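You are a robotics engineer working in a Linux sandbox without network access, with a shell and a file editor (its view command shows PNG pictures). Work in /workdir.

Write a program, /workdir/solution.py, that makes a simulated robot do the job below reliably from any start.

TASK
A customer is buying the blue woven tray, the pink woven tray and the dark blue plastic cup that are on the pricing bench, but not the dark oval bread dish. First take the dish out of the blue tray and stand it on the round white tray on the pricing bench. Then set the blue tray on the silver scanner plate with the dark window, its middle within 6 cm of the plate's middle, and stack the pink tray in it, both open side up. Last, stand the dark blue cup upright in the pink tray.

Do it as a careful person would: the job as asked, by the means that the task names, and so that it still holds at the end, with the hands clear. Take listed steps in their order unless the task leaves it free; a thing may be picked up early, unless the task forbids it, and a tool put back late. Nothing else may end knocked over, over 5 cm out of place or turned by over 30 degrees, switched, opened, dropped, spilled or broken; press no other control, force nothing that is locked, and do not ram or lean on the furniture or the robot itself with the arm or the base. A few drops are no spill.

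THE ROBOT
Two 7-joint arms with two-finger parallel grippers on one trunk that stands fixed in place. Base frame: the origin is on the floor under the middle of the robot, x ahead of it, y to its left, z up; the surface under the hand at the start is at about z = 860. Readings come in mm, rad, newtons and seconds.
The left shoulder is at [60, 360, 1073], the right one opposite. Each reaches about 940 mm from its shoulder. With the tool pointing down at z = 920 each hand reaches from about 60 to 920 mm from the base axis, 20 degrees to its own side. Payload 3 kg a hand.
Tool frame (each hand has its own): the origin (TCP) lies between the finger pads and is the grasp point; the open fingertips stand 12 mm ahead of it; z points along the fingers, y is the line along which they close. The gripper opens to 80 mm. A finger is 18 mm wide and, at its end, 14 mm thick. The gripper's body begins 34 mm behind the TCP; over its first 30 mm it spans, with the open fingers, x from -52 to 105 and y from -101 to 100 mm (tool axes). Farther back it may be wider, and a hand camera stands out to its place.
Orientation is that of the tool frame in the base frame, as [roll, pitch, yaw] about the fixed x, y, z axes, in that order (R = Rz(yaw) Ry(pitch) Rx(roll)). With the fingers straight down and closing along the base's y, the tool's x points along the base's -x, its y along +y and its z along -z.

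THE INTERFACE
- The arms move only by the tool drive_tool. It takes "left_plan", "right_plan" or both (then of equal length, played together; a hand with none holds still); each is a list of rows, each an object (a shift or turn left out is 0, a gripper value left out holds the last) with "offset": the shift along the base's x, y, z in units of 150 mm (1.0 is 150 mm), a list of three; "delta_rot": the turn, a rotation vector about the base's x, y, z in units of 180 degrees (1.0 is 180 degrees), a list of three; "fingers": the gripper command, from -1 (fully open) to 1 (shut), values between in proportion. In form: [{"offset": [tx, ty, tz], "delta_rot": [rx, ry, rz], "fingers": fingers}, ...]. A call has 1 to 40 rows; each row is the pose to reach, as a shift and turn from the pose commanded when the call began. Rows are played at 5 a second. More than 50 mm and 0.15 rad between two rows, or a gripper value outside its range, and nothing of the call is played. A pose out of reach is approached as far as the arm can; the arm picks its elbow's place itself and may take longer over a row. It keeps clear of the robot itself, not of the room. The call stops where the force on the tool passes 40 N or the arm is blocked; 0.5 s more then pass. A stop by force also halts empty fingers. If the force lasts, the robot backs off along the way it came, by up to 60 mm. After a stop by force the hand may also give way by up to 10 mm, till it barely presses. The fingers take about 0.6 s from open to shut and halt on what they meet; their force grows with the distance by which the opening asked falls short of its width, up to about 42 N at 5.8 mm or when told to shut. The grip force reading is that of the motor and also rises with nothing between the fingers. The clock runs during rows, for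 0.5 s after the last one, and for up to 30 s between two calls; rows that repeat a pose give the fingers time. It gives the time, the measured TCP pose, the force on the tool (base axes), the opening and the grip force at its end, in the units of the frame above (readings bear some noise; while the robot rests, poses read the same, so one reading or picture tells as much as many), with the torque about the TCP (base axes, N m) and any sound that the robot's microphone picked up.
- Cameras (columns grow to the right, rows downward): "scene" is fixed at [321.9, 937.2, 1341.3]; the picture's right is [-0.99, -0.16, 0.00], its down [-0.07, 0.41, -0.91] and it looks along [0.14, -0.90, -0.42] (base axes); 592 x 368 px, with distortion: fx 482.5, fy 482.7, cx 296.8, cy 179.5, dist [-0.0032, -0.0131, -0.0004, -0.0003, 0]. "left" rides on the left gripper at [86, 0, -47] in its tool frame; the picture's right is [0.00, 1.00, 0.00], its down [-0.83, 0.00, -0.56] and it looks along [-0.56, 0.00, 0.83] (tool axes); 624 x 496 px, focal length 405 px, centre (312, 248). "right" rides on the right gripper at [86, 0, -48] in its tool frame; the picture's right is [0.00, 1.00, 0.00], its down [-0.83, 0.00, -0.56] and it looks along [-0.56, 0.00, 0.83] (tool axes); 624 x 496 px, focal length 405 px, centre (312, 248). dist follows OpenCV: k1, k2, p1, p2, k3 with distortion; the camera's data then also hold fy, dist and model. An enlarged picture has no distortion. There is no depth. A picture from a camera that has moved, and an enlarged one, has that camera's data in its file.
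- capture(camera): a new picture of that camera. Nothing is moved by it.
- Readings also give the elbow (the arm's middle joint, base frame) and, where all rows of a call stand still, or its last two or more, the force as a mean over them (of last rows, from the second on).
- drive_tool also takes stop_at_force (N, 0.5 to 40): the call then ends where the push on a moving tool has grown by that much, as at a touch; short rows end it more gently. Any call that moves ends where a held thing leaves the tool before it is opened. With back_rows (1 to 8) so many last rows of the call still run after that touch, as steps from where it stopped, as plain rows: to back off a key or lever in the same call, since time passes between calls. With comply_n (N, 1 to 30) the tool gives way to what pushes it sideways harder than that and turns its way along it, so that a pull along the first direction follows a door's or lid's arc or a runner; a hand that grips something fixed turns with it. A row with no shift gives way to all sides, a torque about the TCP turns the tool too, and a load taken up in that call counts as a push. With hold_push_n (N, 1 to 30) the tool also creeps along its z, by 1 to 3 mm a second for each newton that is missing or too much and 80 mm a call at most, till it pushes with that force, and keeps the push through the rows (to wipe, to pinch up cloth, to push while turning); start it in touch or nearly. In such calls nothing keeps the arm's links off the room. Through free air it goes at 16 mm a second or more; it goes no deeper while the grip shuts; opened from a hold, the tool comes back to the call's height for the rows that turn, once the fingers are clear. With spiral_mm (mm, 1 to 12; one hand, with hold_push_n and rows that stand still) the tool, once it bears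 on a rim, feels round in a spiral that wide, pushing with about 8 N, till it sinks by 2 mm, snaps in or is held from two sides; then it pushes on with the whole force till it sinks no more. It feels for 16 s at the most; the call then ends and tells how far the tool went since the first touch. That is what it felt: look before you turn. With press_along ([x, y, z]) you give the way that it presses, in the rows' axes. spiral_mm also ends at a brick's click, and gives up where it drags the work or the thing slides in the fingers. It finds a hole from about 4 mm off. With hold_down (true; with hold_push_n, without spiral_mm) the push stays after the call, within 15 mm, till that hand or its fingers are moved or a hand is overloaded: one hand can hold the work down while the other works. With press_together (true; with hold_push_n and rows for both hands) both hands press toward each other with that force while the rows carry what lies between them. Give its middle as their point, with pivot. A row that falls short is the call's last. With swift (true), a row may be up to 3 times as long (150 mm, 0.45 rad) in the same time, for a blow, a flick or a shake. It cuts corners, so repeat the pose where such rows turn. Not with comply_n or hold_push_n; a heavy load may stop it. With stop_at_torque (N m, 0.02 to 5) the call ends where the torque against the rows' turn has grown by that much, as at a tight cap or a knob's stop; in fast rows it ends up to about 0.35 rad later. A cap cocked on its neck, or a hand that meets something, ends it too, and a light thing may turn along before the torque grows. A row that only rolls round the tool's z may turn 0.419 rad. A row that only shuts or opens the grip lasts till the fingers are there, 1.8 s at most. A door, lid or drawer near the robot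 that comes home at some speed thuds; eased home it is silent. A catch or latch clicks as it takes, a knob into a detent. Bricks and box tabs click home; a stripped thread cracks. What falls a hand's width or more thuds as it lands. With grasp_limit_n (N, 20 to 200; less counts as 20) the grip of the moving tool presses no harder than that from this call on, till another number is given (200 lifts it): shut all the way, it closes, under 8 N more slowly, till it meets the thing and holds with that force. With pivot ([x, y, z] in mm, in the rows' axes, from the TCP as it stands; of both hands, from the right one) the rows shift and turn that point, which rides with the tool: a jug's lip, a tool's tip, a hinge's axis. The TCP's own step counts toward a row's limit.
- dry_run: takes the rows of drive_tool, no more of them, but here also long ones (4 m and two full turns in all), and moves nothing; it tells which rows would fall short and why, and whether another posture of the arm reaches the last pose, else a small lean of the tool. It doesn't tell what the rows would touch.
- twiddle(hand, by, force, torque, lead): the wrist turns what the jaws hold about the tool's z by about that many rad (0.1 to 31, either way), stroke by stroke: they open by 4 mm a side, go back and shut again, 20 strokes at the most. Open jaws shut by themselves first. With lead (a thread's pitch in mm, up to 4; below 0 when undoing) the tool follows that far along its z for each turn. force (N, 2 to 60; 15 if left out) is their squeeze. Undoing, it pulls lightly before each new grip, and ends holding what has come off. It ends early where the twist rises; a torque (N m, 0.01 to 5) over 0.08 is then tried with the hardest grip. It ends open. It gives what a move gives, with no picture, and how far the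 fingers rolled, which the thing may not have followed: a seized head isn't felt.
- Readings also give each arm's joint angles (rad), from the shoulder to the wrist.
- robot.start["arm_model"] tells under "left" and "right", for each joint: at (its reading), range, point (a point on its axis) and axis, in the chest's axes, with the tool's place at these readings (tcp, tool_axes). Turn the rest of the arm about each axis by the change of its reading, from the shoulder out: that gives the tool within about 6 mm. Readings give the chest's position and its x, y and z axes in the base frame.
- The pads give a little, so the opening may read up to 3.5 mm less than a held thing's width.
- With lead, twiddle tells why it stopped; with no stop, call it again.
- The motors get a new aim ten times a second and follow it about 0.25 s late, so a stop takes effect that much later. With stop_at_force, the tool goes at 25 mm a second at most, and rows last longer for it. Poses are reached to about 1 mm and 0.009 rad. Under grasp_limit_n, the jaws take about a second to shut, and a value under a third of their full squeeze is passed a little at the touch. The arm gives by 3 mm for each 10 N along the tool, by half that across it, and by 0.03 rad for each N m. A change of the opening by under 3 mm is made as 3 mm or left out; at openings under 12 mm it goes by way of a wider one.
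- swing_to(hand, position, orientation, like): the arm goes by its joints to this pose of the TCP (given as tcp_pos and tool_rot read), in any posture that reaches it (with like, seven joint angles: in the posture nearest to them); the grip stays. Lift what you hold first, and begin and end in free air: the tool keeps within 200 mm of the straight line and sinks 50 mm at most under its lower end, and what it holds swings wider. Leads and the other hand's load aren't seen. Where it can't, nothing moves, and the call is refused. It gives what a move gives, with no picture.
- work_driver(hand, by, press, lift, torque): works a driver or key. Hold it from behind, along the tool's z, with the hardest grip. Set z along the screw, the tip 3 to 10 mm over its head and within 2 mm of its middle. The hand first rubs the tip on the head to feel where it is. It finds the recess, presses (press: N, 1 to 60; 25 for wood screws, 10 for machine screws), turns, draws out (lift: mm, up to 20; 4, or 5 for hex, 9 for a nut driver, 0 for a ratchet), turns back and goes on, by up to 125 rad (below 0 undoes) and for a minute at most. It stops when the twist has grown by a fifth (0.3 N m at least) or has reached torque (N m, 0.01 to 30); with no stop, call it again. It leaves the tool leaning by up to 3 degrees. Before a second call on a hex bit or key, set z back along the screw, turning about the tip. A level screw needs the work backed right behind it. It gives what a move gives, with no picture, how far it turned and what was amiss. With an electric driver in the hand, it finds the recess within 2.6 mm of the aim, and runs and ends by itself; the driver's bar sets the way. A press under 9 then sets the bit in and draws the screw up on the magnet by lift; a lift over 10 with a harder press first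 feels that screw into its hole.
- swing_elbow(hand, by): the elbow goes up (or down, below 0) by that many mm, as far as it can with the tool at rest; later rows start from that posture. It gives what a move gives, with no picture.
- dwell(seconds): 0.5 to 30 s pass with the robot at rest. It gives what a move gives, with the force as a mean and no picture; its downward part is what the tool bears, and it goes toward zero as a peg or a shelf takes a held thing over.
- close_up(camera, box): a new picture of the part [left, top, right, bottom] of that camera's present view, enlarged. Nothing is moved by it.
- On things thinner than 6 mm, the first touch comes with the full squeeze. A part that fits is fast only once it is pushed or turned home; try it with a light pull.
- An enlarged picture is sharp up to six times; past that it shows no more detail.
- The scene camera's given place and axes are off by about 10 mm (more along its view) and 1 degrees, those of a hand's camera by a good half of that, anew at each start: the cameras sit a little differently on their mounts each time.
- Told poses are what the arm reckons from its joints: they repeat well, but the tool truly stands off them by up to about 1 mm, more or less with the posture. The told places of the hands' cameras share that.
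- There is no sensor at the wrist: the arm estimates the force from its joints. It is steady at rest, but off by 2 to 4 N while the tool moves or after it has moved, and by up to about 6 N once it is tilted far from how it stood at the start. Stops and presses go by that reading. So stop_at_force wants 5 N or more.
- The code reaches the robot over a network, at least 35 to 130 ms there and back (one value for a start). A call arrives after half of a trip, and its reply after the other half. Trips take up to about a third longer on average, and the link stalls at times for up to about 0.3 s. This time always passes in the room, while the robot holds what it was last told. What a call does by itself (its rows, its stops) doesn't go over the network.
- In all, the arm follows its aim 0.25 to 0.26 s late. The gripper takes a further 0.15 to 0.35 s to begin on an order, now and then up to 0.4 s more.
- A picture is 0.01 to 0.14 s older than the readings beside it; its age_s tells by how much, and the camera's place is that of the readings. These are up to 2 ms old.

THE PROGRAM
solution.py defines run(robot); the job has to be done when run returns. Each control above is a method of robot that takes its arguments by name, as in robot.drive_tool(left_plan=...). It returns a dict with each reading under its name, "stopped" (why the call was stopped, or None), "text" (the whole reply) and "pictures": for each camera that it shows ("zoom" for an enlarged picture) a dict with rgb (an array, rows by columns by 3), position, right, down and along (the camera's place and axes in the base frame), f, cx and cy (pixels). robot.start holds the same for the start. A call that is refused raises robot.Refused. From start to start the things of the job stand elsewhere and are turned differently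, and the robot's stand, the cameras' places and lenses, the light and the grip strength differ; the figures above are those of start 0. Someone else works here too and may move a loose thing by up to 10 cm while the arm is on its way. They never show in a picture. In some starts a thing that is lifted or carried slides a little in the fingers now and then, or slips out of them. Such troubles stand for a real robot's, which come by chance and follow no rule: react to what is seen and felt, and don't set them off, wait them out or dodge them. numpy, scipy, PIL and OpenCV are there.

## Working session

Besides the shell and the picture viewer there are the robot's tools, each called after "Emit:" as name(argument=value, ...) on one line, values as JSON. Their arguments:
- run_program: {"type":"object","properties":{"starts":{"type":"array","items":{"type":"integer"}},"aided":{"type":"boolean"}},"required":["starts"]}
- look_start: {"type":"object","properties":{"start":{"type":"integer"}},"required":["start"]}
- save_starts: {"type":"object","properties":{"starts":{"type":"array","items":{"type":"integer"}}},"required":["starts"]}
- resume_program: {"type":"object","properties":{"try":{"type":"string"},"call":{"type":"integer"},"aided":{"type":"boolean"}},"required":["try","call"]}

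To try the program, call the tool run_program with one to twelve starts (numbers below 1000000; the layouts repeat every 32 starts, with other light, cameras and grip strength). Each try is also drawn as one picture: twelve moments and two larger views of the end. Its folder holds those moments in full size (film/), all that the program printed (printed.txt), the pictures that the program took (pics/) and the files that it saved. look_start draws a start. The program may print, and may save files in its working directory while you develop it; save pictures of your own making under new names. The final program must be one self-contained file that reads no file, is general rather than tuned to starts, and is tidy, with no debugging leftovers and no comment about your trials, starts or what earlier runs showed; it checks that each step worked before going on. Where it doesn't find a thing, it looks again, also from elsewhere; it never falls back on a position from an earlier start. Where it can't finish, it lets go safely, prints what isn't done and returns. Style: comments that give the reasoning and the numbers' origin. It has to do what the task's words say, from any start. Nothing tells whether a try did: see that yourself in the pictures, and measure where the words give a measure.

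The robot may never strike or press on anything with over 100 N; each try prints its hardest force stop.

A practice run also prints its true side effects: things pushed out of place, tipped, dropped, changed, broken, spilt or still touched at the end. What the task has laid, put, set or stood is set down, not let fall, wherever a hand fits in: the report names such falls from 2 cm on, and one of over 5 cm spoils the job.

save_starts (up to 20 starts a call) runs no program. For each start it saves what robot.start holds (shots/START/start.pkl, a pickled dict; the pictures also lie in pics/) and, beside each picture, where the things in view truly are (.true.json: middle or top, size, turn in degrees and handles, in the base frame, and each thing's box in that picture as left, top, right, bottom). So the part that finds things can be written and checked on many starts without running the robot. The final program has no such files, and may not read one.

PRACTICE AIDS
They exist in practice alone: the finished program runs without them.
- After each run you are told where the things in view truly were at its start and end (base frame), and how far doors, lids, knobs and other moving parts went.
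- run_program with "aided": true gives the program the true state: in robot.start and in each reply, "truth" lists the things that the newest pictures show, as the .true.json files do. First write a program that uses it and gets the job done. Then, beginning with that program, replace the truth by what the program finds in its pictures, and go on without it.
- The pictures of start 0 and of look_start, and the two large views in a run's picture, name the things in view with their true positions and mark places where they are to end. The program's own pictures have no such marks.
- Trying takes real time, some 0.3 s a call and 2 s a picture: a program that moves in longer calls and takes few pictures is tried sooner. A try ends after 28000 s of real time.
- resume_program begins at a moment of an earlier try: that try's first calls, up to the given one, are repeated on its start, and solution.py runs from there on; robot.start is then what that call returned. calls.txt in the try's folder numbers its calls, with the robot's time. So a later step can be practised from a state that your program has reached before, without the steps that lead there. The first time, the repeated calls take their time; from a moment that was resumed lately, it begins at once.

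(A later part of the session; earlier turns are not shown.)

```bash
cd /workdir/dev; cat p2_vision.py; cat devlog.py hang.py drop.py t27.py
```

```text
# ---------------------------------------------------------------- pictures

class View:
    """One picture with its camera's pose. `mount` is the correction found by calibration."""

    def __init__(self, picture, mount=np.zeros(6)):
        self.rgb = cv2.GaussianBlur(picture["rgb"].astype(np.float32), (0, 0), 0.7)
        self.f = picture["f"]
        self.centre = np.array([picture["cx"], picture["cy"]]) - 0.5
        axes = np.c_[picture["right"], picture["down"], picture["along"]]
        self.told = make_pose(picture["position"], Rotation.from_matrix(axes).as_matrix())
        self.covered = np.zeros(self.rgb.shape[:2], np.uint8)
        self.correct(mount)

    def correct(self, mount):
        self.pose = self.told @ make_pose(mount[:3], Rotation.from_rotvec(mount[3:]).as_matrix())

    def local(self, points):
        return (points - self.pose[:3, 3]) @ self.pose[:3, :3]

    def project(self, points):
        """Pixels of base-frame points; what lies behind the camera lands far outside."""
        local = self.local(points)
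        pixels = local[..., :2] / np.maximum(local[..., 2:], 1.0) * self.f + self.centre
        return np.where(local[..., 2:] > 20, pixels, -1e4)

    def cover(self, mask, points):
        """Mark the silhouette of a convex body."""
        points = points[self.local(points)[:, 2] > 20]
        if len(points) > 2:
            pixels = np.clip(self.project(points), -1e4, 1e4).astype(np.int32)
            cv2.fillConvexPoly(mask, cv2.convexHull(pixels), 1)

    def mask(self, bodies):
        """Where the robot or one of these bodies is in the way, widened for the edges' blur."""
        mask = self.covered.copy()
        for points in bodies:
            self.cover(mask, points)
        mask[[0, -1]] = mask[:, [0, -1]] = 1
        return cv2.dilate(mask, np.ones((7, 7), np.uint8))

    def sample(self, pixels):
        pixels = pixels.astype(np.float32)
        return cv2.remap(self.rgb, pixels[..., 0], pixels[..., 1], cv2.INTER_LINEAR,
                         borderMode=cv2.BORDER_REPLICATE)


def is_open(mask, pixels):
    column = np.clip(np.rint(pixels[..., 0]), 0, mask.shape[1] - 1).astype(int)
    row = np.clip(np.rint(pixels[..., 1]), 0, mask.shape[0] - 1).astype(int)
    return mask[row, column] == 0


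def colour_step(shape, inside, outside):
    """How much more like the thing one colour is than another; 1 for its usual edge.

    Dividing by the brightness makes this the same under any exposure and in shadow."""
    brightness = (inside + outside).mean(-1) / 2 + 10
    return (inside - outside) @ np.float32(shape.colour) / brightness / shape.contrast


def outline(view, shape, pose):
    """Base-frame points along a thing's outline in a view, in order, and which of them show.

    A flared vessel hides its walls under its rim; where an outer wall shows by more than the
    rim's lip covers (6 degrees), the rim makes no edge. The tall cup shows flanks and foot too."""
    rim = place(pose, shape.rim)
    if shape.height < shape.radius:
        slant = (unit(view.pose[:3, 3] - rim) * (shape.outward @ pose[:3, :3].T)).sum(1)
        return rim, (slant < 0.1) | (shape.height == 0)
    points = np.vstack([rim, place(pose, shape.foot)])
    hull = points[cv2.convexHull(view.project(points).astype(np.float32), returnPoints=False)[:, 0]]
    hull = np.vstack([hull, hull[:1]])
    along = np.r_[0, np.cumsum(np.linalg.norm(np.diff(hull, axis=0), axis=1))]
    stops = np.linspace(0, along[-1], 80, endpoint=False)
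    return np.stack([np.interp(stops, along, column) for column in hull.T], 1), np.ones(80, bool)


def outline_pixels(view, mask, shape, pose):
    """The outline's points that are in plain view: (points, pixels, outward normals, their share)."""
    points, shown = outline(view, shape, pose)
    tangent = unit(np.roll(points, -1, 0) - np.roll(points, 1, 0) + 1e-9)
    pixels = view.project(points)
    normal = unit((view.project(points + 0.5 * tangent) - pixels)[:, ::-1] * (1, -1) + 1e-9)
    inward = view.project(points + 0.005 * (points.mean(0) - points)) - pixels
    normal *= -np.sign((normal * inward).sum(1, keepdims=True))
    shown &= is_open(mask, pixels)
    return points[shown], pixels[shown], normal[shown], shown.mean()


def match_edges(view, shape, pixels, normal, reach, zoom=1.0):
    """Offset (px) from each pixel along its normal to the thing's edge, and whether one is there.

    Edges are rounded, so from close by (`zoom` pixels a mm) they are sought in coarser steps."""
    offsets = np.arange(-reach - 3.5, reach + 3.6, 0.5)
    zoom = np.broadcast_to(zoom, len(pixels))
    step = (normal * zoom[:, None])[:, None]
    line = pixels[:, None] + offsets[:, None] * step
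    profile = sum(view.sample(line + aside * step[..., ::-1] * (1, -1)) for aside in (-1.5, 0, 1.5)) / 3
    # The edge is placed by the plain difference, which blur does not bias towards the dark side.
    slope = (profile[:, 3:-9] - profile[:, 9:-3]) @ np.float32(shape.colour)
    offsets = offsets[6:-6]
    best = (slope * (1 - 0.4 * (offsets / reach) ** 2))[:, 1:-1].argmax(1) + 1
    rows = np.arange(len(pixels))
    before, peak, after = (slope[rows, best + k] for k in (-1, 0, 1))
    fine = np.clip((after - before) / np.maximum(2 * peak - before - after, 1e-3) / 2, -1, 1)
    sharp, soft = (colour_step(shape, profile[rows, best + 6 - k], profile[rows, best + 6 + k]) for k in (3, 6))
    # A quarter of the usual step is what is left of an edge in deep shadow.
    return (offsets[best] + 0.5 * fine) * zoom, np.maximum(sharp, soft) > 0.25


@dataclass
class Fit:
    """A thing's fitted pose and how well the pictures bear it out."""
    pose: np.ndarray
    shown: float     # share of the outline in plain view, in the view that shows most
    support: float   # share of the outline in view that lies on an edge of the right colour
    points: int      # how many points that is
    doubt: float = 0.0   # by how much more support an unlikely pose has to make up for that

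    @property
    def merit(self):
        return self.support - self.doubt


# How far (mm, mm, mm, rad, rad, rad) a fit may take a thing from its first guess.
STANDING = np.array([6, 6, 0.01, 1e-4, 1e-4, 0.04])
RESTING = np.array([6, 6, 3, 0.02, 0.02, 0.04])
FALLEN = np.array([10, 10, 5, 0.2, 0.2, 0.2])
ANY_POSE = np.array([30, 30, 30, 0.3, 0.3, 0.3])
IN_GRIP = np.array([3, 3, 3, 0.1, 0.1, 0.1])
UNCALIBRATED = np.array([10, 10, 10, 0.03, 0.03, 0.04])


def fit_outline(sights, shape, pose, freedom, pivot=None):
    """Move a pose until the outline lies on the edges in all sights, each a (view, mask).

    Edges are sought within a shrinking reach, in pixels, or in mm where a pixel is less. Each
    picture may shift a little by itself: a calibrated camera is still 0.4 mm and 0.0015 rad off."""
    slack = [0.4 + 0.0015 * np.linalg.norm(view.local(pose[:3, 3])) for view, _ in sights]
    shows_turn = shape.period or is_lying(pose)
    freedom = np.r_[freedom * (1, 1, 1, 1, 1, 1 if shows_turn else 0.1), np.repeat(slack, 2)]
    moved = np.zeros(len(freedom))
    for reach in (9, 6, 4, 3, 3):
        about = shape.middle(pose) if pivot is None else pivot
        rows, misses, on_edge, shown = [np.zeros((0, len(moved)))], [[]], [[]], 0.0
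        for index, (view, mask) in enumerate(sights):
            own = slice(6 + 2 * index, 8 + 2 * index)
            seen_at = shifted(pose, view.pose[:3, :2] @ moved[own])
            points, pixels, normal, share = outline_pixels(view, mask, shape, seen_at)
            if len(points) < 5:
                continue
            local = view.local(points)
            scale = view.f / local[:, 2]
            miss, strong = match_edges(view, shape, pixels, normal, reach, np.maximum(scale * 0.7, 1))
            by_local = np.c_[normal, -(normal * local[:, :2]).sum(1) / local[:, 2]] * scale[:, None]
            by_point = by_local @ view.pose[:3, :3].T
            slopes = np.zeros((len(points), len(moved)))
            slopes[:, :6] = np.c_[by_point, np.cross(points - about, by_point)]
            slopes[:, own] = by_local[:, :2]
            # An edge is good to about 0.6 px, the modelled shape to about 0.8 mm.
            noise = np.hypot(0.6, 0.8 * scale)
            rows.append((slopes / noise[:, None])[strong])
            misses.append((miss / noise)[strong])
            on_edge.append(strong & (np.abs(miss) < 2 * noise))
            shown = max(shown, share)
        rows, misses, on_edge = np.vstack(rows), np.concatenate(misses), np.concatenate(on_edge)
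        step = np.zeros(len(moved))
        for _ in range(4):
            # Stray edges are weighted down; neighbours err alike, so ten points count as one.
            weight = 0.1 / (1 + ((misses - rows @ step) / (0.4 * reach)) ** 2) ** 2
            step = np.linalg.solve(rows.T @ (rows * weight[:, None]) + np.diag(freedom ** -2.0),
                                   rows.T @ (weight * misses) - moved / freedom ** 2)
        moved += step
        pose = nudged(pose, step[:6], about)
    return Fit(pose, shown, on_edge.sum() / max(len(on_edge), 1), on_edge.sum())


def blueness(sights, pose):
    """How much bluer a tray's inside is than its surroundings: about 1 if it is blue, -0.2 if pink.

    Both have one outline and a pale lip, so their edges alone do not tell them apart."""
    steps = [0.0]
    for view, mask in sights:
        pixels = view.project(np.array([place(pose, SHAPES["blue"].rim * (k, k, 1)) for k in (0.88, 1.12)]))
        steps += list(colour_step(SHAPES["blue"], *view.sample(pixels))[is_open(mask, pixels).all(0)])
    return np.median(steps)


def standing_guesses(sights, shape, foot_z, area, count=3):
    """The likeliest poses of a thing that stands upright with its middle in an area (x0, y0, x1, y1).

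    The pictures are rectified at the rim's height, and the rim is slid and turned over them."""
    cell, gap, ways = 4.0, 2, 24
    border = int(shape.radius / cell) + 2
    xs, ys = (np.arange(low - border * cell, high + (border + 1) * cell, cell)
              for low, high in (area[::2], area[1::2]))
    plane = np.stack(np.meshgrid(xs, ys, [foot_z + shape.height], indexing="ij"), -1)[:, :, 0]
    votes = np.full((ways,) + plane.shape[:2], np.nan, np.float32)
    for view, mask in sights:
        pixels = view.project(plane)
        flat = cv2.GaussianBlur(view.sample(pixels), (0, 0), 0.6)
        hidden = ~is_open(mask, pixels)
        for way in range(ways):
            dx, dy = gap * direction(way * 360 / ways)[:2]
            inside, outside = (cv2.warpAffine(flat, np.float32([[1, 0, s * dy], [0, 1, s * dx]]),
                                              flat.shape[1::-1], borderMode=cv2.BORDER_REPLICATE)
                               for s in (1, -1))
            vote = np.clip(colour_step(shape, inside, outside) / 0.7, -0.3, 1)
            votes[way] = np.fmax(votes[way], np.where(hidden, np.nan, vote))
    votes = np.nan_to_num(votes, nan=0.25)  # what no camera sees speaks only a little for a pose

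    skip = len(shape.rim) // 48
    rim = shape.rim[skip // 2::skip]
    facing = heading((np.roll(shape.rim, -1, 0) - np.roll(shape.rim, 1, 0))[skip // 2::skip].T) - 90
    # Turn in steps that move the rim's far points by two cells.
    yaws = np.arange(0, shape.period or 1, np.degrees(2 * cell / shape.radius))
    size = (len(xs) - 2 * border, len(ys) - 2 * border)
    best, best_yaw = np.full(size, -1.0), np.zeros(size)
    for yaw in yaws:
        cells = np.rint(rim @ turn("z", yaw).T / cell).astype(int)[:, :2] + border
        way = np.rint((facing + yaw) * ways / 360).astype(int) % ways
        score = sum(votes[w, i:i + size[0], j:j + size[1]] for w, (i, j) in zip(way, cells)) / len(rim)
        best_yaw[score > best] = yaw
        best = np.maximum(best, score)
    guesses = []
    for _ in range(count):
        i, j = np.unravel_index(best.argmax(), size)
        guesses.append(level_pose(xs[i + border], ys[j + border], foot_z, best_yaw[i, j]))
        best[max(i - 6, 0):i + 7, max(j - 6, 0):j + 7] = -1
    return guesses


def fit_window(views, area):
    """The scanner's window in the picture that shows it best; uncalibrated ones disagree on its place.

    Gaps in the outline weigh heavily, for the black label beside the window can pass for its end."""
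    fits = [fit_outline(sights, WINDOW, guess, UNCALIBRATED)
            for sights in ([(view, view.mask([]))] for view in views)
            for guess in standing_guesses(sights, WINDOW, PLATE_TOP, area)]
    return max(fits, key=lambda fit: fit.points * fit.support ** 4)


def calibrate(views, window):
    """The camera's error on its mount and the window's pose, from views of the fixed window.

    Seen with the hand turned, the mount's error turns along while the window stays put."""
    edges, near = [], np.r_[window[:2, 3] - 60, window[:2, 3] + 60]
    for view in views:
        pose = turned_like(fit_window([view], near).pose, window, WINDOW.period)
        points, pixels, normal, _ = outline_pixels(view, view.mask([]), WINDOW, pose)
        miss, strong = match_edges(view, WINDOW, pixels, normal, 3)
        good = strong & (np.abs(miss) < 1.5)
        edges.append((place(np.linalg.inv(pose), points[good]),
                      (pixels + miss[:, None] * normal)[good], normal[good]))

    def window_at(unknown):
        return level_pose(*(window[:2, 3] + unknown[6:8]), PLATE_TOP, yaw_of(window) + unknown[8])

    def misses(unknown):
        # Expected sizes: mount 4 mm and 0.007 rad an axis, edge bias 0.3 px, each arm pose 0.5 mm.
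        parts = [unknown[:3] / 4, unknown[3:6] / 0.007, unknown[9:10] / 0.3, unknown[10:] / 0.5]
        for view, slack, (points, pixels, normal) in zip(views, unknown[10:].reshape(-1, 3), edges):
            view.correct(unknown[:6])
            seen = view.project(place(window_at(unknown), points) + slack)
            parts.append((((seen - pixels) * normal).sum(1) + unknown[9]) / 0.5)
        return np.concatenate(parts)

    found = least_squares(misses, np.zeros(10 + 3 * len(views)), x_scale="jac", loss="soft_l1", f_scale=3)
    return found.x[:6], window_at(found.x)


# ======== dev logging
import builtins, pickle, traceback, time as _time
np.set_printoptions(precision=1, suppress=True, linewidth=200)
def log(*a): builtins.print(*a, file=open("out.txt", "a"))
def print(*a): log("PRINT", *a); builtins.print(*a)
def P(T): return "(%.1f %.1f %.1f y%.1f t%.1f)" % (*T[:3, 3], yaw_of(T), tilt_of(T))
SHOTS = []; TRUTH = {}; SPY = []
def _truth(x):
    for t in x.get("truth") or []:
        n = {"bread dish": "dish", "round tray": "round", "plastic cup": "cup", "woven tray": "tray"}.get(t["name"])
        if not n or t["centre"][1] > 720: continue
        v = (*t["centre"], t["foot_top_z"][0], t["yaw"] + (90 if n == "tray" else 0), t["tilt"])
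        TRUTH.setdefault(n, {})[v] = None
class Spy:
    def __init__(s, r): s.r = r; s.start = r.start; s.Refused = r.Refused; s.n = 0; s.last = r.start; SPY.append(s)
    def __getattr__(s, k):
        f = getattr(s.r, k)
        def g(**kw):
            s.n += 1
            try: x = f(**kw)
            except Exception as e:
                log("  REFUSED", k, e); raise
            if k == "dry_run":
                if "short" in x["text"]: log("  #%d dry" % s.n, x["text"][:170])
            elif k == "capture":
                _truth(x); SHOTS.append(dict(n=s.n, cam=kw["camera"], pic=x["pictures"][kw["camera"]], truth=x.get("truth"), read={a: b for a, b in s.last.items() if a not in ("pictures", "text", "truth")}))
            else:
                s.last = x
                if k in ("swing_to", "swing_elbow"): log("  #%d swing" % s.n, kw["hand"], x[kw["hand"] + "_joint angles"], x["stopped"])
                for h in HANDS:
                    if h + "_plan" in kw and (x[h + "_tcp_pos"][2] < 1130 or x["stopped"] or "short" in x["text"]):
                        log("  #%d t%.1f %s n%d" % (s.n, x["time_s"], h[0], len(kw[h + "_plan"])), x[h + "_tcp_pos"], "F", x[h + "_contact_force"], "op", x[h + "_opening"], x[h + "_gripper_force"], (x["stopped"] or "")[:110], *[l[:150] for l in x["text"].split("\n") if "sound" in l or "heard" in l or "short" in l])
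            return x
        return g
def _wrap(cls, name, after):
    f = getattr(cls, name)
    def g(self, *a, **k):
        pre = dict(poses=dict(self.poses), plate=self.plate) if cls is Scene else None
        r = f(self, *a, **k); after(self, r, a, k, pre); return r
    setattr(cls, name, g)
_LAST = {}
def _refined(self, r, a, k, pre): _LAST[tuple(r.pose[:3, 3].round(4))] = r
def _updated(self, r, a, k, pre):
    SHOTS.append(dict(update=[v.told for v in a[0]], held=k.get("held"), before=pre["poses"], after=dict(self.poses), plate=self.plate, mount=dict(JOB[0].arms.mount), n=SPY[0].n))
    def one(n):
        if n not in self.poses: return n + " LOST"
        if n in r: return n + " DOUBT"
        if pre["poses"].get(n) is self.poses[n]: return ""
        f = _LAST.get(tuple(self.poses[n][:3, 3].round(4))) or Fit(None, -1, -1, 0); c = place(self.poses[n], UP * SHAPES[n].height / 2)
        s = "%s %.0f,%.0f,%.0f y%.0f t%.0f [%.2f %.2f]" % (n, *c[:2], self.poses[n][2, 3], yaw_of(self.poses[n]), tilt_of(self.poses[n]), f.shown, f.support)
        return s
    log(" see#%d" % SPY[0].n, " | ".join(filter(None, map(one, SHAPES))))
    if TRUTH: log("    true", " | ".join("%s %.0f,%.0f,%.0f y%.0f t%.0f" % (n, v[0], v[1], v[3], v[4], v[5]) for n in TRUTH for v in TRUTH[n] if (n, v) not in _LAST)); _LAST.update({(n, v): 1 for n in TRUTH for v in TRUTH[n]}); TRUTH.clear()
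def _gripped(self, r, a, k, pre):
    if r is None: log(" GRIP LOST"); r = np.linalg.inv(self.poses[a[0].name]) @ a[1]
    d = np.linalg.inv(a[0].held) @ r; T = self.poses[a[0].name]
    SHOTS.append(dict(grip=[v.told for v in a[2]], name=a[0].name, held=a[0].held, tool=a[1], before=pre["poses"], found=r, plate=self.plate, mount=dict(JOB[0].arms.mount), n=SPY[0].n))
    log(" grip", a[0].name, "d", d[:3, 3], np.degrees(Rotation.from_matrix(d[:3, :3]).as_rotvec()), "centre", place(T, UP * SHAPES[a[0].name].height / 2), "y%.1f t%.1f" % (yaw_of(T), tilt_of(T)), "sup %.2f" % fit_outline(self.sights(a[0].name, a[2]), SHAPES[a[0].name], T, IN_GRIP * 1e-3).support)
_wrap(Scene, "fit", _refined); _wrap(Scene, "update", _updated); _wrap(Scene, "follow_grip", _gripped)
JOB = []
_wrap(Job, "__init__", lambda s, r, a, k, p: JOB.append(s))
_wrap(Job, "calibrate_cameras", lambda s, r, a, k, p: log("plate", P(r), {h: (m[:3], np.degrees(m[3:]) * 10) for h, m in s.arms.mount.items()}))
_wrap(Job, "choose", lambda s, r, a, k, p: log("PLAN", r[0].name, r[0].hand, "c%.1f" % r[0].cost, "pick", P(r[0].pick), "goal", P(r[0].goal), "put", P(r[0].put), "ASIDE" * r[1].aside))
_wrap(Job, "bring", lambda s, r, a, k, p: log(" final goal", P(r.goal), "put", P(r.put)))
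_run = run
def run(robot):
    t = _time.process_time()
    try: _run(Spy(robot))
    except Exception:
        log(traceback.format_exc()); builtins.print("CRASH")
    finally:
        log("cpu", _time.process_time() - t); pickle.dump(SHOTS, open("shots.pkl", "wb"))


# ======== dev: forced hanging from the lip
import random
_rnd = random.Random(_time.time())
HANGS = {n: _rnd.uniform(.05, 1) for n in STEPS if _rnd.random() < HANG_P.get(n, 0)}
_pick_up, _bring = Job.pick_up, Job.bring
FAKE = []
def _high_pick(self, plan):
    FAKE.clear()
    if plan.name in HANGS and self.to_do()[0] == plan.name:
        d = _rnd.uniform(14, 20) if plan.name != "dish" else _rnd.uniform(11, 15)
        FAKE.append(d)
        flat = self.scene.poses[plan.name] @ plan.held
        plan = replace(plan, pick=backed_off(plan.pick, d), held=backed_off(plan.held, d))
    _pick_up(self, plan)
def _blind(self, plan, target):
    if FAKE:
        route = Planner(self.scene.plate, self.scene.poses, plan.name, target).route(plan, self.scene.poses[plan.name])
        k = max(int(HANGS.pop(plan.name) * len(route)) - 2, 0)
        up = (110 if plan.name != "dish" else 50) * UP
        for s in range(0, k + 1, 4):
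            self.arms.raise_elbow(plan.hand)
            self.move_held(plan, [shifted(p, up) for p in route[s:min(s + 4, k + 1)]], GENTLE)
        self.trail = self.trail[:2] + route[:k]
        self.move_held(plan, route[k:k + 3], GENTLE)
        print("FORCED HANG", plan.name, k, len(route), round(FAKE[0]), self.arms.opening(plan.hand))
    return _bring(self, plan, target)
Job.pick_up, Job.bring = _high_pick, _blind


# ======== dev: forced drops
import random
_rnd = random.Random(_time.time())
DROPS = {n: _rnd.uniform(.45, .99) if n == "cup" else _rnd.random() ** 1.5 for n in STEPS if _rnd.random() < DROP_P.get(n, 0)}
_carry = Job.carry
def _dropping(self, plan, route):
    if plan.name in DROPS and len(route) > 8:
        k = int(DROPS.pop(plan.name) * len(route)) + 1
        if plan.name == "cup":
            zs = np.array([p[2, 3] for p in route]); k = np.flatnonzero(zs > zs.max() - 8)[-1] + 1 - _rnd.choice((1, 2, 2, 3, 3, 4))
        if not _carry(self, plan, route[:k]): return False
        print("FORCED DROP", plan.name, k, len(route), P(self.arms.aim[plan.hand] @ np.linalg.inv(plan.held)))
        self.arms.set_fingers(plan.hand, 30); self.arms.play({plan.hand: [self.arms.aim[plan.hand]] * 3}); self.arms.set_fingers(plan.hand, 0)
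        route = route[k - 1:]
    return _carry(self, plan, route)
Job.carry = _dropping
import pickle,json,time
from PIL import Image
exec(''.join(open('p%s.py'%p).read() for p in ('1_geom','2_vision','3_arms','4_plan','5_job')))
np.set_printoptions(precision=1,suppress=True,linewidth=200)
SH=pickle.load(open('/workdir/runs/031_start312/shots.pkl','rb'))
G=[r for r in SH if 'grip' in r and r['name']=='blue'][0]
S,out=pickle.load(open('/workdir/runs/033_start312/probe.pkl','rb'))
class R:
    start=S
    def capture(s,camera): return out[1+HANDS.index(camera)]
arms=Arms(R()); arms.mount=G['mount']
scene=Scene(G['plate']); scene.poses=dict(G['before'])
tool=arms.measured('right')
plan=Plan(0,'blue','right',PINCH,G['found'],tool)
t=time.time(); held=scene.follow_grip(plan,tool,[arms.look(h) for h in HANDS]); print(time.time()-t)
T=scene.poses['blue']; print(held is not None, place(T,UP*31), yaw_of(T), tilt_of(T), held[:3,3], sag_of('blue',held), hangs('blue',held))
plan=replace(plan,held=held)
pl=Planner(scene.plate,scene.poses,'blue',target_for('blue',scene.plate,scene.poses))
plan=pl.with_ending(plan,6); print(plan.goal[:3,3],plan.put[:3,3],tilt_of(plan.put),tilt_of(plan.arrival))
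for p in pl.route(plan,T): print(p[:3,3],round(tilt_of(p)),place(p@np.linalg.inv(held),SHAPES['blue'].skin)[:,2].min().round(), place(p@np.linalg.inv(held),drooping('blue',held))[:,2].min().round())
```

```bash
cd /workdir; cut -c1-230 runs/040_start312/out.txt | sed -n 1,140p
```

```text
plate (759.8 -99.5 862.0 y-0.1 t0.0) {'left': (array([-3.5,  2.9, -4.9]), array([-5.9,  5. , -1.5])), 'right': (array([ 4.4, -1.5, -8.5]), array([6.7, 0. , 1.1]))}
 see#18 round 506,-111,860 y-0 t0 [1.00 0.93] | blue 599,-409,860 y-0 t0 [0.96 0.99] | pink 716,355,860 y147 t0 [1.00 1.00] | dish 600,-410,860 y-0 t0 [1.00 1.00] | cup 401,104,860 y-0 t0 [1.00 1.00]
    true dish 600,-410,864 y0 t0 | round 506,-112,860 y10 t0 | tray 600,-410,860 y0 t0 | tray 717,355,860 y147 t0 | cup 401,103,860 y98 t0
 see#18 round 506,-111,860 y-0 t0 [1.00 0.93] | blue 599,-409,860 y-0 t0 [0.96 0.99] | pink 716,355,860 y147 t0 [1.00 1.00] | dish 600,-409,864 y-0 t0 [1.00 1.00] | cup 401,104,860 y-0 t0 [1.00 1.00]
PLAN dish right c2.1 pick (599.6 -469.2 923.0 y180.0 t164.0) goal (483.7 -110.9 863.0 y89.9 t0.0) put (543.7 -111.0 920.0 y-90.1 t150.0) 
  #20 t27.3 r n9 [599.6, -493.1, 1119.8] F [-0.3, 1.7, 1.4] op 80.0 0.1 
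  #21 t29.3 r n5 [599.4, -492.8, 1004.0] F [-1.8, 2.3, 0.2] op 44.1 0.1 
 see#23 round 505,-111,860 y-0 t0 [1.00 1.00] | blue 599,-407,860 y0 t0 [0.52 0.91] | dish 600,-409,864 y0 t0 [0.69 0.96] | cup 400,104,860 y-0 t0 [1.00 0.96]
    true 
  #24 t31.8 r n3 [600.4, -481.5, 967.5] F [-0.1, -0.4, 0.8] op 44.1 0.0 
 see#26 round 505,-111,860 y-0 t0 [1.00 1.00] | blue 599,-408,860 y0 t0 [0.41 0.98] | dish 601,-409,864 y0 t0 [0.65 0.96] | cup 400,104,860 y-0 t0 [1.00 0.97]
    true 
  #27 t34.0 r n3 [600.6, -473.2, 937.2] F [0.7, -0.2, 0.8] op 44.1 0.1 
  #28 t35.6 r n3 [600.7, -473.1, 938.0] F [0.9, 0.6, 2.6] op 3.5 39.8 
  #29 t37.4 r n6 [601.4, -476.7, 965.7] F [0.0, 1.0, -0.5] op 2.3 40.0 
  #30 t39.5 r n7 [598.1, -435.2, 1039.9] F [-1.9, 2.9, -1.6] op 2.3 39.8 
  #31 t40.4 r n2 [596.8, -423.3, 1062.4] F [-0.8, 1.6, -2.6] op 2.3 39.8 
  #32 t42.0 r n5 [595.1, -399.4, 1012.0] F [-0.9, 2.0, -1.8] op 2.3 40.6 
PRINT FORCED HANG dish 4 28 15 2.3
 grip dish d [ -0.1   4.5 -14.3] [ 1.4 -0.5  0.5] centre [ 572.  -339.5  973. ] y20.8 t1.3 sup 0.86
 see#34 round 505,-111,860 y-0 t0 [1.00 1.00] | blue 599,-408,860 y0 t0 [0.39 1.00] | pink 716,355,860 y146 t0 [0.30 0.97] | cup 400,104,860 y-0 t0 [1.00 0.99]
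    true dish 572,-337,939 y20 t0 | dish 572,-337,938 y20 t0 | tray 600,-410,860 y0 t0
  #35 t46.2 r n5 [633.9, -357.5, 1032.9] F [-2.0, 1.4, -2.0] op 2.3 40.0 
  #36 t47.8 r n5 [687.5, -303.9, 1033.0] F [0.3, 2.2, -1.3] op 2.3 40.1 
  #37 t49.3 r n5 [741.3, -250.9, 1021.4] F [-1.4, 4.6, -1.9] op 2.3 39.7 
  #38 t51.1 r n6 [794.7, -197.2, 984.5] F [-0.5, 0.7, -1.9] op 2.3 39.8 
 grip dish d [-0.4 -0.7 -0.7] [-0.1  1.1 -1.1] centre [ 773.  -137.   943.5] y19.7 t0.4 sup 0.74
 see#40 round 505,-111,860 y-0 t0 [1.00 1.00] | cup 400,104,860 y-0 t0 [1.00 0.97]
    true dish 772,-136,907 y20 t2 | dish 772,-136,907 y20 t2
  #41 t54.2 r n3 [795.1, -197.9, 978.5] F [-0.1, 3.2, -1.3] op 2.3 40.5 
 final goal (771.9 -138.4 860.0 y21.0 t0.0) put (795.3 -198.1 932.0 y-158.2 t165.3)
  #42 t58.4 r n16 [795.5, -198.0, 935.0] F [-1.4, 2.7, 5.3] op 3.5 39.8 
  #43 t61.0 r n3 [795.2, -197.7, 935.8] F [0.9, 1.4, 1.9] op 43.3 0.1 
  #44 t62.4 r n4 [807.5, -229.1, 993.7] F [-2.4, 1.0, -0.7] op 43.3 0.1 
  #45 t63.7 r n4 [767.2, -236.1, 1120.9] F [-0.4, 2.8, 2.0] op 43.3 0.0 
 see#48 round 506,-111,860 y-0 t0 [1.00 0.95] | blue 599,-409,860 y-0 t0 [0.95 0.98] | pink 717,355,860 y147 t0 [1.00 1.00] | dish 773,-138,862 y23 t0 [0.68 0.74] | cup 401,104,860 y-0 t0 [1.00 1.00]
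    true dish 771,-139,862 y22 t0
PLAN dish right c0.2 pick (750.0 -82.5 921.0 y-157.4 t150.0) goal (483.9 -110.7 863.0 y89.9 t0.0) put (423.9 -110.6 920.0 y-90.1 t150.0) 
  #50 t70.6 r n11 [719.5, -57.1, 1120.1] F [0.6, -0.6, 0.8] op 80.0 0.1 
  #51 t72.8 r n6 [737.0, -50.2, 980.9] F [0.7, 0.2, 0.3] op 44.1 0.0 
 see#53 round 505,-111,860 y-0 t0 [0.70 1.00] | pink 716,355,860 y146 t0 [0.31 1.00] | dish 772,-138,862 y22 t0 [0.38 0.71] | cup 400,104,860 y-0 t0 [1.00 0.99]
    true 
  #54 t75.7 r n3 [743.8, -68.1, 947.6] F [-0.8, 0.0, -0.8] op 44.1 0.1 
 see#56 round 505,-111,860 y-0 t0 [0.67 1.00] | pink 716,355,860 y146 t0 [0.31 1.00] | cup 400,104,860 y-0 t0 [1.00 1.00]
    true 
  #57 t78.0 r n3 [749.8, -82.6, 921.0] F [0.5, -0.5, 0.7] op 44.1 0.1 
  #58 t79.6 r n3 [749.9, -82.8, 921.0] F [0.8, -0.9, 0.7] op 3.1 39.8 
  #59 t81.0 r n4 [749.8, -83.0, 951.1] F [-0.2, 1.3, -0.5] op 3.1 40.0 
 grip dish d [ 0. -0.  0.] [-0.1  0.3  0. ] centre [ 772.3 -138.6  925.3] y22.1 t0.0 sup 0.87
 see#61 round 505,-111,860 y-0 t0 [0.75 1.00] | pink 716,355,860 y146 t0 [0.31 1.00] | cup 400,104,860 y-0 t0 [1.00 0.99]
    true dish 771,-139,891 y22 t0
  #62 t82.9 r n5 [703.8, -83.6, 974.2] F [0.0, -1.2, -1.4] op 3.1 40.1 
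  #63 t84.5 r n5 [643.5, -85.9, 978.3] F [0.2, -1.8, -1.2] op 3.1 40.5 
  #64 t86.0 r n5 [585.1, -90.5, 981.2] F [0.4, 1.6, -1.4] op 3.1 40.0 
  #65 t87.6 r n5 [528.6, -95.9, 980.9] F [-0.4, 0.0, -2.5] op 3.1 40.3 
  #66 t89.2 r n5 [474.4, -103.4, 980.5] F [-1.0, 1.2, -0.5] op 3.1 40.1 
  #67 t90.7 r n5 [423.2, -110.3, 976.3] F [0.3, -0.4, -1.2] op 3.1 39.4 
 grip dish d [-1.3 -0.9  0.5] [ 0.1  0.1 -0.2] centre [ 482.1 -111.9  950.4] y89.7 t0.1 sup 1.00
 see#69 round 506,-111,860 y-0 t0 [0.62 1.00] | blue 600,-409,860 y0 t0 [0.44 1.00] | pink 718,354,860 y146 t0 [0.31 1.00] | cup 400,104,860 y-0 t0 [1.00 1.00]
    true dish 483,-112,916 y90 t0
  #70 t92.2 r n3 [425.3, -109.5, 964.1] F [0.9, -0.4, -0.5] op 3.1 40.0 
 final goal (484.2 -111.4 863.0 y89.9 t0.0) put (425.2 -110.0 920.0 y-90.2 t150.0)
  #71 t94.8 r n6 [424.8, -109.6, 922.4] F [-0.2, -1.7, 5.6] op 3.1 39.4 
  #72 t96.8 r n3 [424.8, -109.6, 922.4] F [0.1, -1.1, 2.2] op 44.1 0.1 
  #73 t98.2 r n4 [390.4, -109.4, 980.9] F [-1.4, 2.0, -0.7] op 44.1 0.1 
  #74 t99.8 r n5 [390.1, -109.6, 1120.6] F [-1.0, -1.0, 0.5] op 44.1 0.1 
 see#77 round 506,-111,860 y-0 t0 [0.70 0.91] | blue 599,-408,860 y-0 t0 [0.95 0.99] | pink 716,355,860 y147 t0 [1.00 1.00] | dish 484,-110,863 y90 t0 [1.00 0.80] | cup 400,103,860 y-0 t0 [1.00 1.00]
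    true dish 484,-112,863 y90 t0
PLAN blue right c4.2 pick (599.3 -536.4 908.5 y179.9 t154.0) goal (804.8 -99.6 862.0 y-83.1 t0.0) put (677.7 -114.9 908.5 y96.9 t159.0) 
  #79 t116.3 r n10 [599.3, -573.9, 1120.2] F [-0.5, 0.8, -0.6] op 80.0 0.0 
  #80 t118.3 r n5 [599.6, -573.7, 984.8] F [-0.6, 2.5, 0.7] op 44.1 0.0 
 see#82 round 505,-111,860 y-0 t0 [0.81 1.00] | blue 599,-408,860 y0 t0 [0.34 0.88] | pink 716,355,860 y146 t0 [0.35 1.00] | dish 483,-112,863 y90 t0 [1.00 0.69]
    true 
  #83 t120.9 r n3 [599.6, -559.5, 955.0] F [-0.2, 1.8, -0.4] op 44.1 0.1 
 see#85 round 505,-111,860 y-0 t0 [0.81 1.00] | pink 716,355,860 y146 t0 [0.35 1.00] | dish 483,-112,863 y90 t0 [1.00 0.69]
    true 
  #86 t123.7 r n3 [599.2, -542.8, 922.5] F [0.3, -0.5, -0.9] op 44.1 0.1 
  #87 t125.3 r n3 [599.2, -542.7, 922.3] F [0.1, 0.1, -1.0] op 5.1 40.4 
  #88 t126.7 r n4 [599.2, -543.4, 952.2] F [-0.1, 1.9, -0.3] op 4.7 40.1 
  #91 t134.8 r n8 [572.6, -429.0, 1051.1] F [-0.1, -0.2, -1.3] op 5.1 40.3 
PRINT FORCED HANG blue 7 37 15 5.1
 grip blue d [  1.1  -1.4 -12.8] [-17.2  -0.4   0.5] centre [ 615.  -316.   984.2] y-20.3 t16.9 sup 0.99
 see#93 round 505,-111,860 y-0 t0 [0.77 1.00] | pink 716,355,860 y146 t0 [0.35 1.00] | dish 489,-112,863 y89 t0 [0.71 0.79]
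    true dish 488,-113,857 y90 t7 | tray 616,-316,911 y-21 t17
  #94 t141.9 r n7 [558.8, -482.2, 1120.2] F [0.4, 1.9, -2.3] op 5.1 40.5 
  #95 t143.7 r n6 [541.8, -553.3, 1077.5] F [-1.5, 2.0, -2.2] op 5.1 39.6 
  #96 swing right [0.098, -0.061, -0.611, 2.131, 0.45, 1.169, -0.351] None
  #97 t145.9 r n4 [532.6, -589.3, 1046.6] F [0.5, 2.0, -3.8] op 5.1 40.3 
 grip blue d [ 0.5 -1.4 -0.3] [-1.3  0.  -0.1] centre [ 575.6 -477.   976.8] y-20.3 t18.5 sup 1.00
 see#99 round 505,-111,860 y-0 t0 [0.81 1.00] | pink 716,355,860 y146 t0 [0.35 1.00] | dish 483,-112,863 y89 t0 [1.00 0.82]
    true dish 484,-111,863 y90 t0 | tray 575,-478,901 y-20 t18
  #100 t149.1 r n4 [531.7, -590.0, 1006.7] F [0.5, 2.5, -1.6] op 5.1 40.4 
 final goal (579.8 -462.8 860.0 y-20.1 t0.0) put (531.5 -590.1 916.6 y159.3 t154.0)
  #101 t153.5 r n10 [531.7, -590.1, 920.8] F [-2.0, 2.7, 11.0] op 5.1 40.1 
  #102 t155.5 r n3 [532.0, -590.0, 920.3] F [1.2, 1.5, 0.9] op 44.1 0.0 
  #103 t156.9 r n4 [520.5, -618.5, 979.4] F [-0.8, 0.4, 0.8] op 44.1 0.1 
  #104 t158.5 r n5 [520.2, -618.6, 1120.3] F [-0.5, 2.5, -0.8] op 44.1 0.2 
 see#107 round 506,-111,860 y-0 t0 [0.72 0.91] | blue 579,-463,860 y-21 t0 [0.98 1.00] | pink 717,355,860 y147 t0 [1.00 1.00] | dish 484,-109,863 y90 t0 [1.00 0.79] | cup 401,104,860 y-0 t0 [1.00 1.00]
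    true tray 580,-464,860 y-21 t0
PLAN blue right c3.5 pick (624.5 -343.4 908.5 y159.3 t154.0) goal (804.8 -99.6 862.0 y89.9 t0.0) put (676.8 -99.3 908.5 y-90.1 t159.0) 
  #109 t173.1 r n8 [635.0, -314.6, 1119.3] F [0.0, 1.7, 1.1] op 80.0 0.1 
  #110 t175.3 r n6 [635.5, -314.6, 971.1] F [0.8, 1.7, 0.2] op 44.1 0.2 
 see#112 round 505,-111,860 y-0 t0 [0.81 1.00] | pink 716,355,860 y146 t0 [0.35 1.00] | dish 483,-112,863 y89 t0 [1.00 0.74]
    true 
  #113 t178.4 r n3 [630.1, -328.0, 941.1] F [0.2, 2.5, 1.2] op 44.1 0.1 
 see#115 round 505,-111,860 y-0 t0 [0.81 1.00] | pink 716,355,860 y146 t0 [0.35 1.00] | dish 483,-112,863 y89 t0 [1.00 0.74]
    true 
  #116 t181.1 r n3 [624.9, -343.3, 908.5] F [-0.4, 0.4, 0.9] op 44.1 0.1 
  #117 t182.7 r n3 [625.0, -343.5, 909.1] F [-0.6, 0.0, 2.6] op 2.0 40.1 
  #118 t184.1 r n4 [624.3, -343.0, 938.7] F [-1.5, 2.3, -3.5] op 2.0 40.2 
 grip blue d [-0.2 -0.9  0. ] [-0.2 -0.8 -0.5] centre [ 576.8 -461.   920.4] y-21.7 t0.7 sup 1.00
 see#120 round 505,-111,860 y-0 t0 [0.81 1.00] | pink 716,355,860 y146 t0 [0.35 1.00] | dish 483,-112,863 y89 t0 [1.00 0.74]
    true tray 580,-462,884 y-21 t1
  #121 t188.0 r n6 [600.6, -299.8, 983.6] F [0.0, -0.5, -0.9] op 2.0 40.6 
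  #122 t189.8 r n6 [571.5, -245.8, 1013.4] F [0.5, 2.3, -1.2] op 2.0 40.5 
  #123 t191.3 r n5 [544.8, -198.4, 1020.8] F [0.4, 1.6, -2.4] op 2.0 39.1 
  #124 t192.9 r n5 [524.6, -158.2, 1026.9] F [0.6, 0.4, -3.1] op 2.0 40.0 
  #125 t194.5 r n5 [512.8, -126.6, 1031.9] F [0.1, -1.3, -1.9] op 2.0 39.9 
  #126 t196.0 r n5 [511.6, -104.3, 1033.3] F [0.6, 1.4, -2.0] op 2.0 39.7 
  #127 t197.6 r n5 [520.5, -89.4, 1033.5] F [0.7, -1.0, -3.3] op 2.0 40.1 
  #128 t199.2 r n5 [539.4, -82.6, 1033.2] F [0.7, -1.0, -2.4] op 2.0 40.3 
  #129 t200.7 r n5 [569.5, -82.2, 1033.0] F [0.6, 0.6, -1.1] op 2.0 39.9 
  #130 t202.3 r n5 [607.3, -86.5, 1047.2] F [1.6, -0.5, -3.0] op 2.0 39.5 
  #131 t203.9 r n5 [652.7, -95.1, 1053.8] F [0.0, 1.2, -1.9] op 2.0 40.1 
  #132 t205.1 r n3 [677.8, -99.4, 1042.3] F [0.5, -0.6, -2.9] op 2.0 40.1 
 grip blue d [ 1.4 -1.2  1. ] [1.3 1.1 0.5] centre [ 803.1  -95.8 1021.7] y91.0 t1.3 sup 1.00
 see#134 round 505,-111,860 y-0 t0 [0.68 0.95] | pink 716,355,860 y146 t0 [0.35 1.00] | dish 483,-112,863 y89 t0 [1.00 0.86]
    true tray 805,-96,986 y91 t1
  #135 t208.5 r n6 [678.8, -100.9, 953.7] F [-1.7, 1.3, -0.6] op 5.1 39.9 
 grip blue d [-3.2 -0.2 -2.3] [9.3 0.4 0.8] centre [ 800.5 -101.4  913.2] y90.8 t9.4 sup 0.93
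 see#137 round 505,-111,860 y-0 t0 [0.57 0.94] | pink 716,355,860 y146 t0 [0.35 1.00] | dish 483,-112,863 y89 t0 [0.58 0.79]
    true tray 806,-104,855 y91 t9 | tray 806,-104,856 y91 t9
  #138 t215.0 r n3 [678.1, -97.9, 967.4] F [1.6, 0.8, 0.0] op 5.1 40.0 
 final goal (804.8 -99.6 862.0 y89.9 t0.0) put (678.2 -97.3 910.6 y-91.1 t159.0)
  #139 t216.7 r n10 [673.6, -93.4, 949.2] F [-2.8, 0.4, 0.0] op 4.7 39.8 stopped in row 3 (right hand): the force on the tool passed its limit at 40 N (the readings are from after the
  #140 t224.4 r n32 [520.4, -89.6, 1104.0] F [0.3, -0.8, -3.7] op 5.1 39.6 
  #141 t231.2 r n31 [626.1, -343.8, 1009.6] F [-2.1, -0.5, -1.1] op 5.1 39.8 
  #142 t235.9 r n10 [625.6, -343.1, 916.9] F [-4.5, 1.3, 15.8] op 5.1 40.0 
  #143 t239.0 r n3 [625.6, -343.1, 915.8] F [0.0, 0.2, 0.1] op 44.1 0.0 
  #144 t240.4 r n4 [635.7, -314.6, 971.9] F [0.3, 2.0, -0.4] op 44.1 0.1 
```

```bash
cd /workdir; cat dev/off.py dev/scan.py dev/grips.py; ls runs | tr '\n' ' '
```

```text
# offline helpers: rebuild masked views from a run's shots.pkl
import os,pickle,time,sys
_d=os.path.dirname(os.path.abspath(__file__)) if '__file__' in globals() else '/workdir/dev'
for _p in ('p1_geom.py','p2_vision.py','p3_arms.py','p4_plan.py','p5_job.py'):
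    if os.path.exists('/workdir/dev/'+_p): exec(compile(open('/workdir/dev/'+_p).read(),'/workdir/dev/'+_p,'exec'))
np.set_printoptions(precision=2,suppress=True,linewidth=200)
def P(T): return "(%.1f %.1f %.1f y%.1f t%.1f)" % (*T[:3, 3], yaw_of(T), tilt_of(T))
class _Fake:
    def __init__(s,shot): s.start=shot['read']; s.shot=shot
    def capture(s,camera): return {'pictures':{camera:s.shot['pic']}}
def view_of(shot,mount=np.zeros(6)):
    a=Arms(_Fake(shot)); a.mount[shot['cam']]=mount
    return a.look(shot['cam'])
def load(run): return pickle.load(open('/workdir/runs/%s/shots.pkl'%run,'rb'))
def truth_poses(truth):
    out={}
    for t in truth:
        n=t['name']
        if n=='scanner plate': out['plate']=level_pose(*t['top'],0)
        elif n=='bread dish': out['dish']=level_pose(*t['centre'][:2],t['foot_top_z'][0],t['yaw'])
        elif n=='round tray': out['round']=level_pose(*t['centre'][:2],t['foot_top_z'][0],0)
        elif n=='plastic cup': out['cup']=level_pose(*t['centre'][:2],t['foot_top_z'][0],0)
        elif n=='woven tray': out['blue' if t['centre'][1]<-200 else 'pink']=level_pose(*t['centre'][:2],t['foot_top_z'][0],t['yaw']+90)
    return out
# anomalies in logs: python3 scan.py PREFIX...
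import sys,glob,re,ast,math
for d in sorted(sum((glob.glob('/workdir/runs/%s*'%a) for a in sys.argv[1:]),[])):
    name='';out=[];fm={}
    for l in open(d+'/out.txt'):
        if l.startswith('PLAN'): name=l.split()[1]+('*' if 'ASIDE' in l else '')
        m=re.match(r'\s+#(\d+) t\S+ (\w) n\d+ (\[.*?\]) F (\[.*?\]) op (\S+) (\S+)(.*)',l)
        if m:
            F=math.hypot(*ast.literal_eval(m[4])); fm[name]=max(fm.get(name,0),F)
            if m[7].strip(): out.append('#%s %s %s'%(m[1],name,m[7].strip()[:110]))
        elif 'swing' in l or 'REFUSED' in l or 'Traceback' in l or 'LOST' in l: out.append(l.strip()[:120])
        m=re.match(r' grip (\w+) d \[(.*?)\] \[(.*?)\]',l)
        if m:
            a=[float(x) for x in m[2].split()]; b=[float(x) for x in m[3].split()]
            if math.hypot(*a)>5 or math.hypot(*b)>4: out.append('grip %s %s %s'%(m[1],a,b))
    print(d.split('/')[-1],' '.join('%s %.0f'%kv for kv in fm.items() if kv[0]))
    for o in out: print('    ',o)
import re,sys,glob
for f in sorted(sum((glob.glob('/workdir/runs/%s*/out.txt'%a) for a in sys.argv[1:]),[])):
    out=[]; cur=None; force=0
    for l in open(f):
        if l.startswith('PLAN'): cur=[l.split()[1]+'-'+l.split()[2][0]]; out.append(cur)
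        m=re.search(r'op ([\d.]+) ([\d.]+)',l)
        if m and cur is not None and float(m[1])<30: cur.append(m[1]); force=m[2]
        m=re.match(r' grip \w+ d \[(.*?)\] \[(.*?)\]',l)
        if m:
            d=[float(x) for x in m[1].split()]; r=[float(x) for x in m[2].split()]
            if max(map(abs,d))>2 or max(map(abs,r))>1.8: cur.append('(d%.0f,%.0f,%.0f r%.0f,%.0f,%.0f)'%(*d,*r))
    print(f.split('/')[3][4:],force,'N |',' | '.join(' '.join(c) for c in out))
003_start0 004_start0 005_start32 005_start64 005_start96 006_start13 006_start20 006_start4 007_start20 007_start4 008_start20 009_start20 010_start0 010_start13 011_start1 011_start2 011_start3 011_start5 011_start6 011_start7 011_start8 011_start9 012_start5 013_start10 013_start11 013_start12 013_start14 013_start15 013_start16 013_start17 013_start18 013_start19 013_start6 014_start14 014_start16 014_start18 014_start21 014_start22 014_start23 014_start24 014_start6 015_start23 016_start23 017_start14 017_start23 017_start24 017_start25 017_start26 017_start27 017_start28 017_start29 017_start30 017_start31 018_start100 018_start101 018_start102 018_start103 018_start104 018_start105 018_start106 018_start107 019_start102 019_start103 019_start104 019_start106 019_start108 019_start109 019_start110 019_start111 020_start112 020_start113 020_start114 020_start115 020_start116 020_start117 021_start200 021_start201 021_start202 021_start203 021_start204 021_start205 021_start206 021_start207 021_start208 021_start209 021_start210 021_start211 022_start203 023_start203 024_start203 024_start212 024_start213 024_start214 024_start215 024_start216 024_start217 024_start218 024_start219 024_start220 024_start221 024_start30 025_start120 025_start121 025_start122 025_start123 025_start124 025_start125 025_start126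 025_start127 025_start128 025_start129 025_start130 025_start131 026_start123 027_start130 028_start221 029_start300 029_start301 029_start302 029_start303 029_start304 029_start305 029_start306 029_start307 029_start308 029_start309 029_start310 029_start311 030_start312 030_start313 030_start314 030_start315 030_start316 030_start317 030_start318 030_start319 030_start320 030_start321 030_start322 030_start323 031_start312 031_start315 032_start312 033_start312 034_start315 035_start315 036_start315 037_start315 038_start312 039_start304 039_start309 039_start312 039_start315 039_start317 039_start321 040_start304 040_start306 040_start310 040_start312 040_start315 040_start319 040_start321 040_start323 041_start312 
```

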